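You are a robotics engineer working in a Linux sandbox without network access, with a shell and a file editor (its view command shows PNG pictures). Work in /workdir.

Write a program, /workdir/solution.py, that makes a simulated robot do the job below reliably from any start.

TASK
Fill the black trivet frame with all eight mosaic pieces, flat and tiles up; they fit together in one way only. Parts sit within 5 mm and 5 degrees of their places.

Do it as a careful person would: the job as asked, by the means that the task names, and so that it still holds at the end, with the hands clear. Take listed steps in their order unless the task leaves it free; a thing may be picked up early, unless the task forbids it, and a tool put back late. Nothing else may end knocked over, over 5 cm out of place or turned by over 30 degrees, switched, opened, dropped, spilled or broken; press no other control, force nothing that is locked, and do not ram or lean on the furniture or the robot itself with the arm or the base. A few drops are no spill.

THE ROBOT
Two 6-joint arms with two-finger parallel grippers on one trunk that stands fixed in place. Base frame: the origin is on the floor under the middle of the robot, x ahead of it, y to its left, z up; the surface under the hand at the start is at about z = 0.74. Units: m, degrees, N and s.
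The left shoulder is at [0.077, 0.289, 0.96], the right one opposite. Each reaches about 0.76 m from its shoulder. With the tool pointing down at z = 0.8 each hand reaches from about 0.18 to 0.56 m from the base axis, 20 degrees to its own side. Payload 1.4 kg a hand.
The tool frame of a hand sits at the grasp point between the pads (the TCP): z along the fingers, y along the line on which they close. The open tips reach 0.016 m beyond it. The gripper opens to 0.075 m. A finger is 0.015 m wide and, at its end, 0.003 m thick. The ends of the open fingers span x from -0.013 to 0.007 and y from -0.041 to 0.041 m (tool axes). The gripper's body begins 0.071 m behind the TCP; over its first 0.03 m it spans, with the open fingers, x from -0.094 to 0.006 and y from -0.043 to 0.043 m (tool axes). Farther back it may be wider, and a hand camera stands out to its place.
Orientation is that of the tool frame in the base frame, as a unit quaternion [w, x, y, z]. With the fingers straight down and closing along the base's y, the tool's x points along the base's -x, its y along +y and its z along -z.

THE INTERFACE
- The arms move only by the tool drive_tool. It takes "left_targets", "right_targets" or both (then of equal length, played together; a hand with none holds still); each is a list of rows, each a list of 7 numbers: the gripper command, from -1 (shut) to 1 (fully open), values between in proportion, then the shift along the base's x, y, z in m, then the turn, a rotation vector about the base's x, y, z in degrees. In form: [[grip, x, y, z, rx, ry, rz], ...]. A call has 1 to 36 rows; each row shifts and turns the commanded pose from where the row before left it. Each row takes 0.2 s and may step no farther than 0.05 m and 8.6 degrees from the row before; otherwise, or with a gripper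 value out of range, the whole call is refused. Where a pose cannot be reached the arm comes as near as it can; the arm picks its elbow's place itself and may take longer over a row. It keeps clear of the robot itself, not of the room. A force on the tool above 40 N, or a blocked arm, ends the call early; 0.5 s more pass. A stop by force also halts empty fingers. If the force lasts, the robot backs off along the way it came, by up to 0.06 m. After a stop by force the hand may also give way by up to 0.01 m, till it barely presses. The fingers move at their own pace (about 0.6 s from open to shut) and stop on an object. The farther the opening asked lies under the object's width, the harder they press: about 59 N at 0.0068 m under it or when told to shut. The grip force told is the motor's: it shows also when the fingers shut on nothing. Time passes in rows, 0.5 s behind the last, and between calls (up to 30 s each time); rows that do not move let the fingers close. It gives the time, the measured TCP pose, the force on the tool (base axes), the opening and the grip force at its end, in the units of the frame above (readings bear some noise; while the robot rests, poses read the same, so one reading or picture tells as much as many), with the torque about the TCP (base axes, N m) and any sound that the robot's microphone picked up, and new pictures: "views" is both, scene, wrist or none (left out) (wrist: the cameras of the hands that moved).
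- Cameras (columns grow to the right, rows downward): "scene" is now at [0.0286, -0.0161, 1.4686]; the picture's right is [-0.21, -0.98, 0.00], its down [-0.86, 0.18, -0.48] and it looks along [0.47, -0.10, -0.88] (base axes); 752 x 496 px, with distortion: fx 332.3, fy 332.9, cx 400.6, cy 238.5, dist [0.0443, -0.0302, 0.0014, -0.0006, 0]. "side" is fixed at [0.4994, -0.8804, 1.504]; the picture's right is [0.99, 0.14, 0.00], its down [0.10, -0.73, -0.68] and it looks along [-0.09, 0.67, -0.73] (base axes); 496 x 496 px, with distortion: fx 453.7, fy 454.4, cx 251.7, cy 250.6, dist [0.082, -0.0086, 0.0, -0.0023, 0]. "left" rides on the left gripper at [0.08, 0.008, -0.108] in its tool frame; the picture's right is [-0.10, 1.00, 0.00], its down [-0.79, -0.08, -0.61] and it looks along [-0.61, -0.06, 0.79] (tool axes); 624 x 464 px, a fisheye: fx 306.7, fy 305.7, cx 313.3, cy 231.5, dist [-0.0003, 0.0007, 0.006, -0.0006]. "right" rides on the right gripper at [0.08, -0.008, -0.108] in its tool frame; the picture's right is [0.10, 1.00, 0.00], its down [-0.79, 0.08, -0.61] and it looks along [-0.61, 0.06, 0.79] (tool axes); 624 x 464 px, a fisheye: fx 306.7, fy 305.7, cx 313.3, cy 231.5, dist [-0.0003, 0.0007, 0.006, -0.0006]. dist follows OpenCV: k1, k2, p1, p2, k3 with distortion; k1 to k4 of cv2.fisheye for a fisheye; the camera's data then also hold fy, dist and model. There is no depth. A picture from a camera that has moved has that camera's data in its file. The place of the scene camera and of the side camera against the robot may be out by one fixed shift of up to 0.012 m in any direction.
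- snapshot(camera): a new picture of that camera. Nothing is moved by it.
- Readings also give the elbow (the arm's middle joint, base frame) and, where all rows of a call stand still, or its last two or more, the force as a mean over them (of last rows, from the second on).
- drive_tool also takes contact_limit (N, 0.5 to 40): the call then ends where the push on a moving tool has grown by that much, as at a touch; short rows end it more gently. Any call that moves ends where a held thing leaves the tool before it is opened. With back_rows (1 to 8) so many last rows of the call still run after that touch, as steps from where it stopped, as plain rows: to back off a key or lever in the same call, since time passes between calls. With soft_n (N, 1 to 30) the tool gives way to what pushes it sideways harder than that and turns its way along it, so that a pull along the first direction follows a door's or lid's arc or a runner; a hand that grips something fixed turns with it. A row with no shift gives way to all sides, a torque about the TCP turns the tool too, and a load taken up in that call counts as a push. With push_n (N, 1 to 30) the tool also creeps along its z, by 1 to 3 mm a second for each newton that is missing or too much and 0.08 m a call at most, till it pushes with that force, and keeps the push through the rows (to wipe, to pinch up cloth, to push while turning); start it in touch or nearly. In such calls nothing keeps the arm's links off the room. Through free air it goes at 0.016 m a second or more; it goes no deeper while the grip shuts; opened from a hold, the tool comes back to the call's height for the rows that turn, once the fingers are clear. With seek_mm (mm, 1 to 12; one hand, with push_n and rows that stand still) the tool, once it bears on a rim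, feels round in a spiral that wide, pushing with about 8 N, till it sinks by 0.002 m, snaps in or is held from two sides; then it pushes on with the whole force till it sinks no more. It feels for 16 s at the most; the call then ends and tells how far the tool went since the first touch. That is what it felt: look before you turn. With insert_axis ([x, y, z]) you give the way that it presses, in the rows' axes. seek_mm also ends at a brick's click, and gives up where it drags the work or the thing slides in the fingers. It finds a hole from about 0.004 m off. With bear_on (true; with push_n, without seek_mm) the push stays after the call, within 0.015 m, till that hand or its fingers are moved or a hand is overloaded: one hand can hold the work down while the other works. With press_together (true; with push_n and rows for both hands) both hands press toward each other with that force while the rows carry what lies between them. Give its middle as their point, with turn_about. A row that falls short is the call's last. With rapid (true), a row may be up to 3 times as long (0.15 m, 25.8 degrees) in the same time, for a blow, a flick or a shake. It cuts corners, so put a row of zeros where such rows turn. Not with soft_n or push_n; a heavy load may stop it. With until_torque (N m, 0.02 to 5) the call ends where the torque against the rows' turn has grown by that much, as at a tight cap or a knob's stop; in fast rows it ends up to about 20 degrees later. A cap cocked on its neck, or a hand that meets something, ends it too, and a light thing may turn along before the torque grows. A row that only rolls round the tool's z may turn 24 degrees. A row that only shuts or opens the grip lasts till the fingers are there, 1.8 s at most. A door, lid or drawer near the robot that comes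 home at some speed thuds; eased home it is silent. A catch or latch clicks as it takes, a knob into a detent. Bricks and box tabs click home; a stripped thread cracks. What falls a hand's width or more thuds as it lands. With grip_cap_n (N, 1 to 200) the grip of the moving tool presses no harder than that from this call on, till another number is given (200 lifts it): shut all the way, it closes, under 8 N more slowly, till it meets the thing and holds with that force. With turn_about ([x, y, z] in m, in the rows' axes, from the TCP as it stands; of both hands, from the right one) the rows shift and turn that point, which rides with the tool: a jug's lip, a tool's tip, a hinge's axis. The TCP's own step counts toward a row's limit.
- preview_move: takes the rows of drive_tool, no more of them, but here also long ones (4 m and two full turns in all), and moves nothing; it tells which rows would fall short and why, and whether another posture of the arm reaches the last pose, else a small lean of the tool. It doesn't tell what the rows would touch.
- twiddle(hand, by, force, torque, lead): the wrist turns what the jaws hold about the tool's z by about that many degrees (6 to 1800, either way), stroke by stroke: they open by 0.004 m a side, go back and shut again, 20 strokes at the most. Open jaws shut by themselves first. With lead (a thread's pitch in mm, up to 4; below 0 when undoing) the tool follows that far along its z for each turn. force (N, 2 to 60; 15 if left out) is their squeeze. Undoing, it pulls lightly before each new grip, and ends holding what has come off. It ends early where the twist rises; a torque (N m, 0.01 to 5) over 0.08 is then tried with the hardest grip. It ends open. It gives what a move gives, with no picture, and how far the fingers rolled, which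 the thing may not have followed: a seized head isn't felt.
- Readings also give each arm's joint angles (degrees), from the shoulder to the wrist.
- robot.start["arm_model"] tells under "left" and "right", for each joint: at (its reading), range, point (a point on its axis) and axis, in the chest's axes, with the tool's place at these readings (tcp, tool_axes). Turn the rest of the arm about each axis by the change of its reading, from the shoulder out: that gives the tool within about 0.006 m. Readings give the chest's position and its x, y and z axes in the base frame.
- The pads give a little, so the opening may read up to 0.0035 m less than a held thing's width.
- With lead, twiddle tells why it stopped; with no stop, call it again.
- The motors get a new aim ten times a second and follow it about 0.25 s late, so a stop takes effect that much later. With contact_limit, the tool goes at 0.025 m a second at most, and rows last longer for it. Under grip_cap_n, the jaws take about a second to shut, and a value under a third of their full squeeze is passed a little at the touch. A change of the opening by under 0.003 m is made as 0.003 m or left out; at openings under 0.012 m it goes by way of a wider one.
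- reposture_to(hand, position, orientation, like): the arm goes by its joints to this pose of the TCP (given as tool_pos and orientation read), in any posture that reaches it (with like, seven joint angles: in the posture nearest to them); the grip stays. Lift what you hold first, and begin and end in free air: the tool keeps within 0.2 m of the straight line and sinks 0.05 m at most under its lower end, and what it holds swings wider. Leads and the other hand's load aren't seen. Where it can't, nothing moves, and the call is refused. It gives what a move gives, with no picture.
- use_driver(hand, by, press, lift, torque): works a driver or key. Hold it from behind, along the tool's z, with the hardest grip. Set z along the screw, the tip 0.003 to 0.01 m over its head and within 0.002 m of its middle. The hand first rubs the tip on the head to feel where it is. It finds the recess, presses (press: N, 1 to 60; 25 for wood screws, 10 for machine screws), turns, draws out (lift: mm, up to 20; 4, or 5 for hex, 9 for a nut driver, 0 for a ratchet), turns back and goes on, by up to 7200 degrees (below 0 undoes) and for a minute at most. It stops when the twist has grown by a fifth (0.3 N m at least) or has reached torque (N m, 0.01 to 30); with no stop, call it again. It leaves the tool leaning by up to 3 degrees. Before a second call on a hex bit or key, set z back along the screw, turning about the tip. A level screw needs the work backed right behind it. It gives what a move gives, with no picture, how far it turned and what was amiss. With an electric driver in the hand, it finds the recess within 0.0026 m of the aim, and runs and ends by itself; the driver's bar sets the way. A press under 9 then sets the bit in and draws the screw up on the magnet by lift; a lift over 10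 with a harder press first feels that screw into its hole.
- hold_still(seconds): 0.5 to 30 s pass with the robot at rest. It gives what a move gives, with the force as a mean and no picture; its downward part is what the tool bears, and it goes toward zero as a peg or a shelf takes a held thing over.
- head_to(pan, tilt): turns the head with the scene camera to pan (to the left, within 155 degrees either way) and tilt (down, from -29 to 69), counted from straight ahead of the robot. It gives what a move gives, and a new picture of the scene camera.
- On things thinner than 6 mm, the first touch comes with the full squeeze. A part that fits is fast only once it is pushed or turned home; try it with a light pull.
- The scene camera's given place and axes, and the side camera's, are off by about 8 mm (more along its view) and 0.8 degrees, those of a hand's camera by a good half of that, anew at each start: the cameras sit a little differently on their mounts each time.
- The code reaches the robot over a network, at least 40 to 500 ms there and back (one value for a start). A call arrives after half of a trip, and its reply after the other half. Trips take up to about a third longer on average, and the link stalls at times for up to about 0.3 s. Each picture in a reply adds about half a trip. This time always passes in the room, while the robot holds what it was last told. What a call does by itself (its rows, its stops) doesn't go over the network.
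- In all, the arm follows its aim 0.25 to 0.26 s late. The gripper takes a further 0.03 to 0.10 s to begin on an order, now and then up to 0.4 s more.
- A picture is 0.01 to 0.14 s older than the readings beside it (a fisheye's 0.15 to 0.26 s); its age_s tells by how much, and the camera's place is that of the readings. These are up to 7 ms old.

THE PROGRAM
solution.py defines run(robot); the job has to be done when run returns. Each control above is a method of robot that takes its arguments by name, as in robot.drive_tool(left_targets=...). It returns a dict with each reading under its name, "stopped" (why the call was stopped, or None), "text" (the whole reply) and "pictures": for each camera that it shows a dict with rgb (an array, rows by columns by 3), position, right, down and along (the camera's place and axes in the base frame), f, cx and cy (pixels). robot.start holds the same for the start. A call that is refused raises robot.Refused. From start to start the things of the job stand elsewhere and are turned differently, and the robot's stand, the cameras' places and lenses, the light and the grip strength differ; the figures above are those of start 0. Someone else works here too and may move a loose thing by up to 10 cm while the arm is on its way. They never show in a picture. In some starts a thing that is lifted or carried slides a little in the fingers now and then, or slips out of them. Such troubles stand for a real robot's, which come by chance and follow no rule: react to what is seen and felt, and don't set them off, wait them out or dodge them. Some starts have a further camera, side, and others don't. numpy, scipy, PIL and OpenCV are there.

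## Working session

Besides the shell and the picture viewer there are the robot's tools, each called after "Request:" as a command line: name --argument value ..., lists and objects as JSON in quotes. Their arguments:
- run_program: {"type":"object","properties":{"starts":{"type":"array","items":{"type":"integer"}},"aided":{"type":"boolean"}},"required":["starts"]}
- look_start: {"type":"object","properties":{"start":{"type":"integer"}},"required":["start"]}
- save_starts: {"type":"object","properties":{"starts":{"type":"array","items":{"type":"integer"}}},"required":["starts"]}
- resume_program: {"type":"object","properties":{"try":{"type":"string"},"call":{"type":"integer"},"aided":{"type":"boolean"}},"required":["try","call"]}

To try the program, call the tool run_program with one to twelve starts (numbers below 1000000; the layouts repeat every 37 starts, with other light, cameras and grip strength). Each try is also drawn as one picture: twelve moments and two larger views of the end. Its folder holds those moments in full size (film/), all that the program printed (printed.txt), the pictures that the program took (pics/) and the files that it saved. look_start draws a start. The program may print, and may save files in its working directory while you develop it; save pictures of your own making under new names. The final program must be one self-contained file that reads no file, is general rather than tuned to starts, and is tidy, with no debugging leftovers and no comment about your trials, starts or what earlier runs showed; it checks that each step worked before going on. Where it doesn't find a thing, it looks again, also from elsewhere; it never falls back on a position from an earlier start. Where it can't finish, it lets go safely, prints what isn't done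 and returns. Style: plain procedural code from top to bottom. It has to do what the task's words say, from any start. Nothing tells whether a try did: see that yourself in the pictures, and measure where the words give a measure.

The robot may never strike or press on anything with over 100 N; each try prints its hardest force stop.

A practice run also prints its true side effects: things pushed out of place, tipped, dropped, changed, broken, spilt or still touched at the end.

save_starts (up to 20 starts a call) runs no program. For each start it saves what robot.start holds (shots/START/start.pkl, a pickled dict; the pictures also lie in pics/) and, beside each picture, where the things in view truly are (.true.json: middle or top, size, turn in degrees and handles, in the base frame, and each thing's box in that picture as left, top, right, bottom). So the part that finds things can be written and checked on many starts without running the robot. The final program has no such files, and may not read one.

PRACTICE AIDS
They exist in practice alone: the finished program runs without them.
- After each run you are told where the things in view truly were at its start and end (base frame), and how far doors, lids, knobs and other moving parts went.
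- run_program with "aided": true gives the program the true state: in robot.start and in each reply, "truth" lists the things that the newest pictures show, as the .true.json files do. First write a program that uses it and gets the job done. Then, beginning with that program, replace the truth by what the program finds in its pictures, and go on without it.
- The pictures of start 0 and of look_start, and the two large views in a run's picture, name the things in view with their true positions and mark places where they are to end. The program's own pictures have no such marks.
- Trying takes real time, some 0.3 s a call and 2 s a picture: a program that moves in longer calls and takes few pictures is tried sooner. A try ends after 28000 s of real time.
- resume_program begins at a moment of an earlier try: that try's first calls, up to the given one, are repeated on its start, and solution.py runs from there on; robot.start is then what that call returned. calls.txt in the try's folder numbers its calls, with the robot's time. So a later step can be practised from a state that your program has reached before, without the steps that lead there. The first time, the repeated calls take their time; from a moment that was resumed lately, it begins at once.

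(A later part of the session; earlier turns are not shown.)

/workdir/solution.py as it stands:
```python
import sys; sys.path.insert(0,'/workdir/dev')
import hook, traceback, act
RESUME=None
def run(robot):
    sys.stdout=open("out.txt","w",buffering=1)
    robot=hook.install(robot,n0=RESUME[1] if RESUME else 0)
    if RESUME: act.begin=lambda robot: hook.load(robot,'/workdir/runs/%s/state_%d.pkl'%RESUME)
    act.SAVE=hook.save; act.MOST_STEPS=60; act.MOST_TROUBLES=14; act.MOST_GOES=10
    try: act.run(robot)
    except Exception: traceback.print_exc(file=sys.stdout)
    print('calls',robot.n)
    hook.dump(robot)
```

Request:
run_program --starts '[324,361,365,366,369,335,336,337,338,339]' --aided true

```text
start 324: the program ran to its end; ended at 607 s after 336 calls; force stops 0; side effects: none; picture: runs/037_start324/film.png
truly, at the start (base frame, m): trivet frame middle [0.417, -0.308, 0.747], turned -82.0 degrees; mosaic piece middle [0.57, -0.411, 0.748], turned -90.0 degrees; mosaic piece middle [0.686, 0.049, 0.748], turned -121.0 degrees; mosaic piece middle [0.475, -0.646, 0.748], turned 178.0 degrees; mosaic piece middle [0.381, -0.116, 0.748], turned 145.0 degrees; mosaic piece middle [0.572, -0.283, 0.748], turned -17.0 degrees; mosaic piece middle [0.464, 0.165, 0.748], turned 140.0 degrees; mosaic piece middle [0.752, -0.545, 0.748], turned -147.0 degrees; mosaic piece middle [0.519, -0.071, 0.748], turned -15.0 degrees
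truly, at the end (base frame, m): trivet frame middle [0.417, -0.308, 0.747], turned -82.0 degrees; mosaic piece middle [0.438, -0.279, 0.756], turned 8.0 degrees; mosaic piece middle [0.367, -0.328, 0.756], turned 8.0 degrees; mosaic piece middle [0.372, -0.262, 0.756], turned 7.0 degrees; mosaic piece middle [0.434, -0.345, 0.756], turned 7.0 degrees; mosaic piece middle [0.472, -0.339, 0.756], turned 7.0 degrees; mosaic piece middle [0.383, -0.351, 0.756], turned 7.0 degrees; mosaic piece middle [0.402, -0.297, 0.756], turned 7.0 degrees; mosaic piece middle [0.451, -0.265, 0.756], turned 7.0 degrees
truly, parts that move: gift carton back top flap turns from 90 (shut) to 0 (open) degrees: 0 at the start, 0 to 0 on the way, 0 at the end; gift carton right top flap turns from 90 (shut) to 0 (open) degrees: -0 at the start, -0 to -0 on the way, -0 at the end; gift carton left top flap turns from 90 (shut) to 0 (open) degrees: 0 at the start, 0 to 0 on the way, 0 at the end; gift carton front top flap turns from 90 (shut) to 0 (open) degrees: 0 at the start, 0 to 0 on the way, 0 at the end; gift carton left wall turns from 90 (shut) to 0 (open) degrees: 2 at the start, 2 to 2 on the way, 2 at the end

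start 361: the program ran to its end; ended at 702 s after 356 calls; force stops 0; side effects: none; picture: runs/037_start361/film.png
truly, at the start (base frame, m): trivet frame middle [0.417, -0.308, 0.747], turned -82.0 degrees; mosaic piece middle [0.57, -0.411, 0.748], turned -90.0 degrees; mosaic piece middle [0.686, 0.049, 0.748], turned -121.0 degrees; mosaic piece middle [0.475, -0.646, 0.748], turned 178.0 degrees; mosaic piece middle [0.381, -0.116, 0.748], turned 145.0 degrees; mosaic piece middle [0.572, -0.283, 0.748], turned -17.0 degrees; mosaic piece middle [0.464, 0.165, 0.748], turned 140.0 degrees; mosaic piece middle [0.752, -0.545, 0.748], turned -147.0 degrees; mosaic piece middle [0.519, -0.071, 0.748], turned -15.0 degrees
truly, at the end (base frame, m): trivet frame middle [0.417, -0.308, 0.747], turned -82.0 degrees; mosaic piece middle [0.439, -0.28, 0.756], turned 7.0 degrees; mosaic piece middle [0.367, -0.328, 0.756], turned 7.0 degrees; mosaic piece middle [0.372, -0.262, 0.756], turned 7.0 degrees; mosaic piece middle [0.434, -0.345, 0.756], turned 7.0 degrees; mosaic piece middle [0.472, -0.34, 0.756], turned 7.0 degrees; mosaic piece middle [0.383, -0.351, 0.756], turned 7.0 degrees; mosaic piece middle [0.403, -0.297, 0.756], turned 7.0 degrees; mosaic piece middle [0.451, -0.265, 0.756], turned 7.0 degrees
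truly, parts that move: gift carton back top flap turns from 90 (shut) to 0 (open) degrees: 0 at the start, 0 to 0 on the way, 0 at the end; gift carton right top flap turns from 90 (shut) to 0 (open) degrees: -0 at the start, -0 to -0 on the way, -0 at the end; gift carton left top flap turns from 90 (shut) to 0 (open) degrees: 0 at the start, 0 to 0 on the way, 0 at the end; gift carton front top flap turns from 90 (shut) to 0 (open) degrees: 0 at the start, 0 to 0 on the way, 0 at the end; gift carton left wall turns from 90 (shut) to 0 (open) degrees: 2 at the start, 2 to 2 on the way, 2 at the end

start 365: the program ran to its end; ended at 564 s after 302 calls; force stops 0; side effects: none; picture: runs/037_start365/film.png
truly, at the start (base frame, m): trivet frame middle [0.58, -0.132, 0.747], turned 1.0 degrees; mosaic piece middle [0.44, -0.294, 0.748], turned -116.0 degrees; mosaic piece middle [0.561, 0.281, 0.748], turned 122.0 degrees; mosaic piece middle [0.448, -0.498, 0.748], turned -56.0 degrees; mosaic piece middle [0.504, 0.034, 0.748], turned -162.0 degrees; mosaic piece middle [0.744, -0.437, 0.748], turned 168.0 degrees; mosaic piece middle [0.432, 0.176, 0.748], turned 21.0 degrees; mosaic piece middle [0.64, -0.292, 0.748], turned 68.0 degrees; mosaic piece middle [0.414, -0.146, 0.748], turned -49.0 degrees
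truly, at the end (base frame, m): trivet frame middle [0.58, -0.132, 0.747], turned 1.0 degrees; mosaic piece middle [0.554, -0.158, 0.756], turned -179.0 degrees; mosaic piece middle [0.631, -0.118, 0.756], turned -179.0 degrees; mosaic piece middle [0.617, -0.183, 0.756], turned -179.0 degrees; mosaic piece middle [0.566, -0.094, 0.756], turned -179.0 degrees; mosaic piece middle [0.527, -0.093, 0.756], turned -180.0 degrees; mosaic piece middle [0.617, -0.093, 0.756], turned -179.0 degrees; mosaic piece middle [0.592, -0.145, 0.756], turned -179.0 degrees; mosaic piece middle [0.54, -0.17, 0.756], turned -179.0 degrees
truly, parts that move: gift carton front top flap turns from 90 (shut) to 0 (open) degrees: 0 at the start, 0 to 0 on the way, 0 at the end; gift carton back top flap turns from 90 (shut) to 0 (open) degrees: 0 at the start, 0 to 0 on the way, 0 at the end; gift carton left top flap turns from 90 (shut) to 0 (open) degrees: 0 at the start, 0 to 0 on the way, 0 at the end; gift carton left wall turns from 90 (shut) to 0 (open) degrees: 2 at the start, 2 to 2 on the way, 2 at the end

start 366: the program ran to its end; ended at 898 s after 502 calls; force stops 0; side effects: none; picture: runs/037_start366/film.png
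truly, at the start (base frame, m): trivet frame middle [0.596, -0.083, 0.747], turned 173.0 degrees; mosaic piece middle [0.424, -0.184, 0.748], turned 167.0 degrees; mosaic piece middle [0.56, 0.231, 0.748], turned 131.0 degrees; mosaic piece middle [0.472, -0.442, 0.748], turned 108.0 degrees; mosaic piece middle [0.439, 0.081, 0.748], turned -170.0 degrees; mosaic piece middle [0.602, -0.416, 0.748], turned 40.0 degrees; mosaic piece middle [0.741, 0.225, 0.748], turned -48.0 degrees; mosaic piece middle [0.557, -0.266, 0.748], turned 85.0 degrees; mosaic piece middle [0.411, -0.085, 0.748], turned -63.0 degrees
truly, at the end (base frame, m): trivet frame middle [0.596, -0.083, 0.747], turned 173.0 degrees; mosaic piece middle [0.574, -0.055, 0.756], turned 82.0 degrees; mosaic piece middle [0.602, -0.137, 0.756], turned 83.0 degrees; mosaic piece middle [0.541, -0.114, 0.756], turned 83.0 degrees; mosaic piece middle [0.636, -0.076, 0.756], turned 82.0 degrees; mosaic piece middle [0.642, -0.038, 0.756], turned 82.0 degrees; mosaic piece middle [0.629, -0.128, 0.756], turned 83.0 degrees; mosaic piece middle [0.582, -0.094, 0.756], turned 82.0 degrees; mosaic piece middle [0.564, -0.039, 0.756], turned 83.0 degrees
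truly, parts that move: gift carton back top flap turns from 90 (shut) to 0 (open) degrees: 0 at the start, 0 to 0 on the way, 0 at the end; gift carton back wall turns from 90 (shut) to 0 (open) degrees: 178 at the start, 178 to 178 on the way, 178 at the end; gift carton right top flap turns from 90 (shut) to 0 (open) degrees: -0 at the start, -0 to -0 on the way, -0 at the end; gift carton right wall turns from 90 (shut) to 0 (open) degrees: 2 at the start, 2 to 2 on the way, 2 at the end; gift carton front top flap turns from 90 (shut) to 0 (open) degrees: 0 at the start, 0 to 0 on the way, 0 at the end; gift carton left top flap turns from 90 (shut) to 0 (open) degrees: 0 at the start, 0 to 0 on the way, 0 at the end

start 369: the program ran to its end; ended at 574 s after 335 calls; force stops 0; side effects: none; picture: runs/037_start369/film.png
truly, at the start (base frame, m): trivet frame middle [0.542, -0.248, 0.747], turned 78.0 degrees; mosaic piece middle [0.456, -0.506, 0.748], turned -159.0 degrees; mosaic piece middle [0.595, 0.0, 0.748], turned 21.0 degrees; mosaic piece middle [0.437, -0.665, 0.748], turned -97.0 degrees; mosaic piece middle [0.373, -0.313, 0.748], turned 159.0 degrees; mosaic piece middle [0.557, -0.452, 0.748], turned -39.0 degrees; mosaic piece middle [0.556, 0.117, 0.748], turned 27.0 degrees; mosaic piece middle [0.668, -0.62, 0.748], turned -96.0 degrees; mosaic piece middle [0.434, 0.035, 0.748], turned 54.0 degrees
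truly, at the end (base frame, m): trivet frame middle [0.542, -0.248, 0.747], turned 78.0 degrees; mosaic piece middle [0.513, -0.267, 0.756], turned 169.0 degrees; mosaic piece middle [0.596, -0.245, 0.756], turned 169.0 degrees; mosaic piece middle [0.569, -0.305, 0.756], turned 168.0 degrees; mosaic piece middle [0.537, -0.207, 0.756], turned 169.0 degrees; mosaic piece middle [0.5, -0.199, 0.756], turned 168.0 degrees; mosaic piece middle [0.587, -0.218, 0.756], turned 169.0 degrees; mosaic piece middle [0.553, -0.262, 0.756], turned 168.0 degrees; mosaic piece middle [0.497, -0.277, 0.756], turned 168.0 degrees
truly, parts that move: gift carton right top flap turns from 90 (shut) to 0 (open) degrees: -0 at the start, -0 to -0 on the way, -0 at the end; gift carton left top flap turns from 90 (shut) to 0 (open) degrees: 0 at the start, 0 to 0 on the way, 0 at the end

start 335: the program ran to its end; ended at 779 s after 375 calls; force stops 0; side effects: none; picture: runs/037_start335/film.png
truly, at the start (base frame, m): trivet frame middle [0.617, -0.163, 0.747], turned 175.0 degrees; mosaic piece middle [0.455, -0.218, 0.748], turned -67.0 degrees; mosaic piece middle [0.471, 0.055, 0.748], turned -108.0 degrees; mosaic piece middle [0.471, -0.405, 0.748], turned -122.0 degrees; mosaic piece middle [0.436, 0.197, 0.748], turned -3.0 degrees; mosaic piece middle [0.423, -0.119, 0.748], turned 0.0 degrees; mosaic piece middle [0.578, 0.231, 0.748], turned -66.0 degrees; mosaic piece middle [0.6, -0.35, 0.748], turned 95.0 degrees; mosaic piece middle [0.617, 0.107, 0.748], turned -24.0 degrees
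truly, at the end (base frame, m): trivet frame middle [0.617, -0.163, 0.747], turned 175.0 degrees; mosaic piece middle [0.588, -0.186, 0.756], turned 176.0 degrees; mosaic piece middle [0.671, -0.153, 0.756], turned 175.0 degrees; mosaic piece middle [0.65, -0.219, 0.756], turned 174.0 degrees; mosaic piece middle [0.609, -0.122, 0.756], turned 175.0 degrees; mosaic piece middle [0.568, -0.119, 0.756], turned 175.0 degrees; mosaic piece middle [0.66, -0.127, 0.756], turned 175.0 degrees; mosaic piece middle [0.627, -0.175, 0.756], turned 175.0 degrees; mosaic piece middle [0.574, -0.198, 0.756], turned 175.0 degrees
truly, parts that move: gift carton left top flap turns from 90 (shut) to 0 (open) degrees: 0 at the start, 0 to 0 on the way, 0 at the end; gift carton front top flap turns from 90 (shut) to 0 (open) degrees: 0 at the start, 0 to 0 on the way, 0 at the end

start 336: the program ran to its end; ended at 414 s after 237 calls; force stops 0; side effects: none; picture: runs/037_start336/film.png
truly, at the start (base frame, m): trivet frame middle [0.429, -0.032, 0.747], turned -103.0 degrees; mosaic piece middle [0.249, -0.099, 0.748], turned -175.0 degrees; mosaic piece middle [0.476, 0.401, 0.748], turned 124.0 degrees; mosaic piece middle [0.421, -0.384, 0.748], turned -180.0 degrees; mosaic piece middle [0.307, 0.158, 0.748], turned 118.0 degrees; mosaic piece middle [0.442, -0.206, 0.748], turned -163.0 degrees; mosaic piece middle [0.291, 0.289, 0.748], turned 13.0 degrees; mosaic piece middle [0.303, -0.239, 0.748], turned 23.0 degrees; mosaic piece middle [0.48, 0.185, 0.748], turned -61.0 degrees
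truly, at the end (base frame, m): trivet frame middle [0.429, -0.032, 0.747], turned -103.0 degrees; mosaic piece middle [0.409, -0.002, 0.756], turned 77.0 degrees; mosaic piece middle [0.429, -0.086, 0.756], turned 77.0 degrees; mosaic piece middle [0.37, -0.058, 0.756], turned 76.0 degrees; mosaic piece middle [0.469, -0.03, 0.756], turned 76.0 degrees; mosaic piece middle [0.478, 0.008, 0.756], turned 76.0 degrees; mosaic piece middle [0.456, -0.08, 0.756], turned 77.0 degrees; mosaic piece middle [0.413, -0.042, 0.756], turned 76.0 degrees; mosaic piece middle [0.401, 0.014, 0.756], turned 76.0 degrees
truly, parts that move: gift carton front top flap turns from 90 (shut) to 0 (open) degrees: 0 at the start, 0 to 0 on the way, 0 at the end; gift carton left top flap turns from 90 (shut) to 0 (open) degrees: 0 at the start, 0 to 0 on the way, 0 at the end; gift carton back top flap turns from 90 (shut) to 0 (open) degrees: 0 at the start, 0 to 0 on the way, 0 at the end; gift carton right top flap turns from 90 (shut) to 0 (open) degrees: -0 at the start, -0 to -0 on the way, -0 at the end

start 337: the program ran to its end; ended at 451 s after 240 calls; force stops 0; side effects: none; picture: runs/037_start337/film.png
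truly, at the start (base frame, m): trivet frame middle [0.328, -0.137, 0.747], turned -177.0 degrees; mosaic piece middle [0.467, -0.291, 0.748], turned -112.0 degrees; mosaic piece middle [0.425, 0.273, 0.748], turned 91.0 degrees; mosaic piece middle [0.344, -0.536, 0.748], turned 53.0 degrees; mosaic piece middle [0.388, 0.086, 0.748], turned -148.0 degrees; mosaic piece middle [0.313, -0.326, 0.748], turned -122.0 degrees; mosaic piece middle [0.251, 0.18, 0.748], turned 114.0 degrees; mosaic piece middle [0.47, -0.468, 0.748], turned 8.0 degrees; mosaic piece middle [0.493, -0.12, 0.748], turned -150.0 degrees
truly, at the end (base frame, m): trivet frame middle [0.328, -0.137, 0.747], turned -177.0 degrees; mosaic piece middle [0.302, -0.113, 0.756], turned 93.0 degrees; mosaic piece middle [0.345, -0.188, 0.756], turned 93.0 degrees; mosaic piece middle [0.28, -0.178, 0.756], turned 93.0 degrees; mosaic piece middle [0.367, -0.124, 0.756], turned 93.0 degrees; mosaic piece middle [0.365, -0.084, 0.756], turned 93.0 degrees; mosaic piece middle [0.37, -0.175, 0.756], turned 93.0 degrees; mosaic piece middle [0.317, -0.151, 0.756], turned 93.0 degrees; mosaic piece middle [0.289, -0.1, 0.756], turned 93.0 degrees
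truly, parts that move: gift carton back top flap turns from 90 (shut) to 0 (open) degrees: 0 at the start, 0 to 0 on the way, 0 at the end

start 338: the program ran to its end; ended at 857 s after 484 calls; force stops 0; side effects: none; picture: runs/037_start338/film.png
truly, at the start (base frame, m): trivet frame middle [0.616, -0.205, 0.747], turned -89.0 degrees; mosaic piece middle [0.466, -0.407, 0.748], turned 50.0 degrees; mosaic piece middle [0.494, 0.223, 0.748], turned -75.0 degrees; mosaic piece middle [0.44, -0.212, 0.748], turned 47.0 degrees; mosaic piece middle [0.437, -0.088, 0.748], turned -23.0 degrees; mosaic piece middle [0.581, -0.351, 0.748], turned 113.0 degrees; mosaic piece middle [0.456, 0.099, 0.748], turned -131.0 degrees; mosaic piece middle [0.494, -0.508, 0.748], turned -167.0 degrees; mosaic piece middle [0.638, 0.052, 0.748], turned -143.0 degrees
truly, at the end (base frame, m): trivet frame middle [0.616, -0.205, 0.747], turned -89.0 degrees; mosaic piece middle [0.59, -0.231, 0.756], turned -179.0 degrees; mosaic piece middle [0.669, -0.19, 0.756], turned -179.0 degrees; mosaic piece middle [0.654, -0.254, 0.756], turned -180.0 degrees; mosaic piece middle [0.603, -0.165, 0.756], turned -179.0 degrees; mosaic piece middle [0.563, -0.166, 0.756], turned -180.0 degrees; mosaic piece middle [0.655, -0.164, 0.756], turned -179.0 degrees; mosaic piece middle [0.628, -0.216, 0.756], turned -179.0 degrees; mosaic piece middle [0.576, -0.243, 0.756], turned -179.0 degrees
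truly, parts that move: gift carton back top flap turns from 90 (shut) to 0 (open) degrees: 0 at the start, 0 to 0 on the way, 0 at the end; gift carton right top flap turns from 90 (shut) to 0 (open) degrees: -0 at the start, -0 to -0 on the way, -0 at the end

start 339: the program ran to its end; ended at 640 s after 340 calls; force stops 0; side effects: none; picture: runs/037_start339/film.png
truly, at the start (base frame, m): trivet frame middle [0.54, -0.117, 0.747], turned -76.0 degrees; mosaic piece middle [0.661, -0.452, 0.748], turned -135.0 degrees; mosaic piece middle [0.367, 0.054, 0.748], turned -127.0 degrees; mosaic piece middle [0.378, -0.469, 0.748], turned 95.0 degrees; mosaic piece middle [0.319, -0.071, 0.748], turned -79.0 degrees; mosaic piece middle [0.494, -0.324, 0.748], turned 29.0 degrees; mosaic piece middle [0.485, 0.319, 0.748], turned -49.0 degrees; mosaic piece middle [0.487, -0.451, 0.748], turned -72.0 degrees; mosaic piece middle [0.527, 0.071, 0.748], turned 32.0 degrees
truly, at the end (base frame, m): trivet frame middle [0.54, -0.117, 0.747], turned -76.0 degrees; mosaic piece middle [0.521, -0.148, 0.756], turned -166.0 degrees; mosaic piece middle [0.587, -0.092, 0.756], turned -166.0 degrees; mosaic piece middle [0.591, -0.159, 0.756], turned -166.0 degrees; mosaic piece middle [0.519, -0.082, 0.756], turned -166.0 degrees; mosaic piece middle [0.481, -0.091, 0.756], turned -167.0 degrees; mosaic piece middle [0.569, -0.071, 0.756], turned -166.0 degrees; mosaic piece middle [0.556, -0.125, 0.756], turned -166.0 degrees; mosaic piece middle [0.511, -0.164, 0.756], turned -167.0 degrees
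truly, parts that move: gift carton back top flap turns from 90 (shut) to 0 (open) degrees: 0 at the start, 0 to 0 on the way, 0 at the end; gift carton front top flap turns from 90 (shut) to 0 (open) degrees: 0 at the start, 0 to 0 on the way, 0 at the end; gift carton left top flap turns from 90 (shut) to 0 (open) degrees: 0 at the start, 0 to 0 on the way, 0 at the end
```

```bash
cd /workdir && python dev/build.py && wc -l solution.py && grep -n "LOG\|KEEP\|SAVE\|truth\|open(" solution.py; ls runs | tail -5
```

```text
1610 lines; long: []
1609 solution.py
037_start339
037_start361
037_start365
037_start366
037_start369
```

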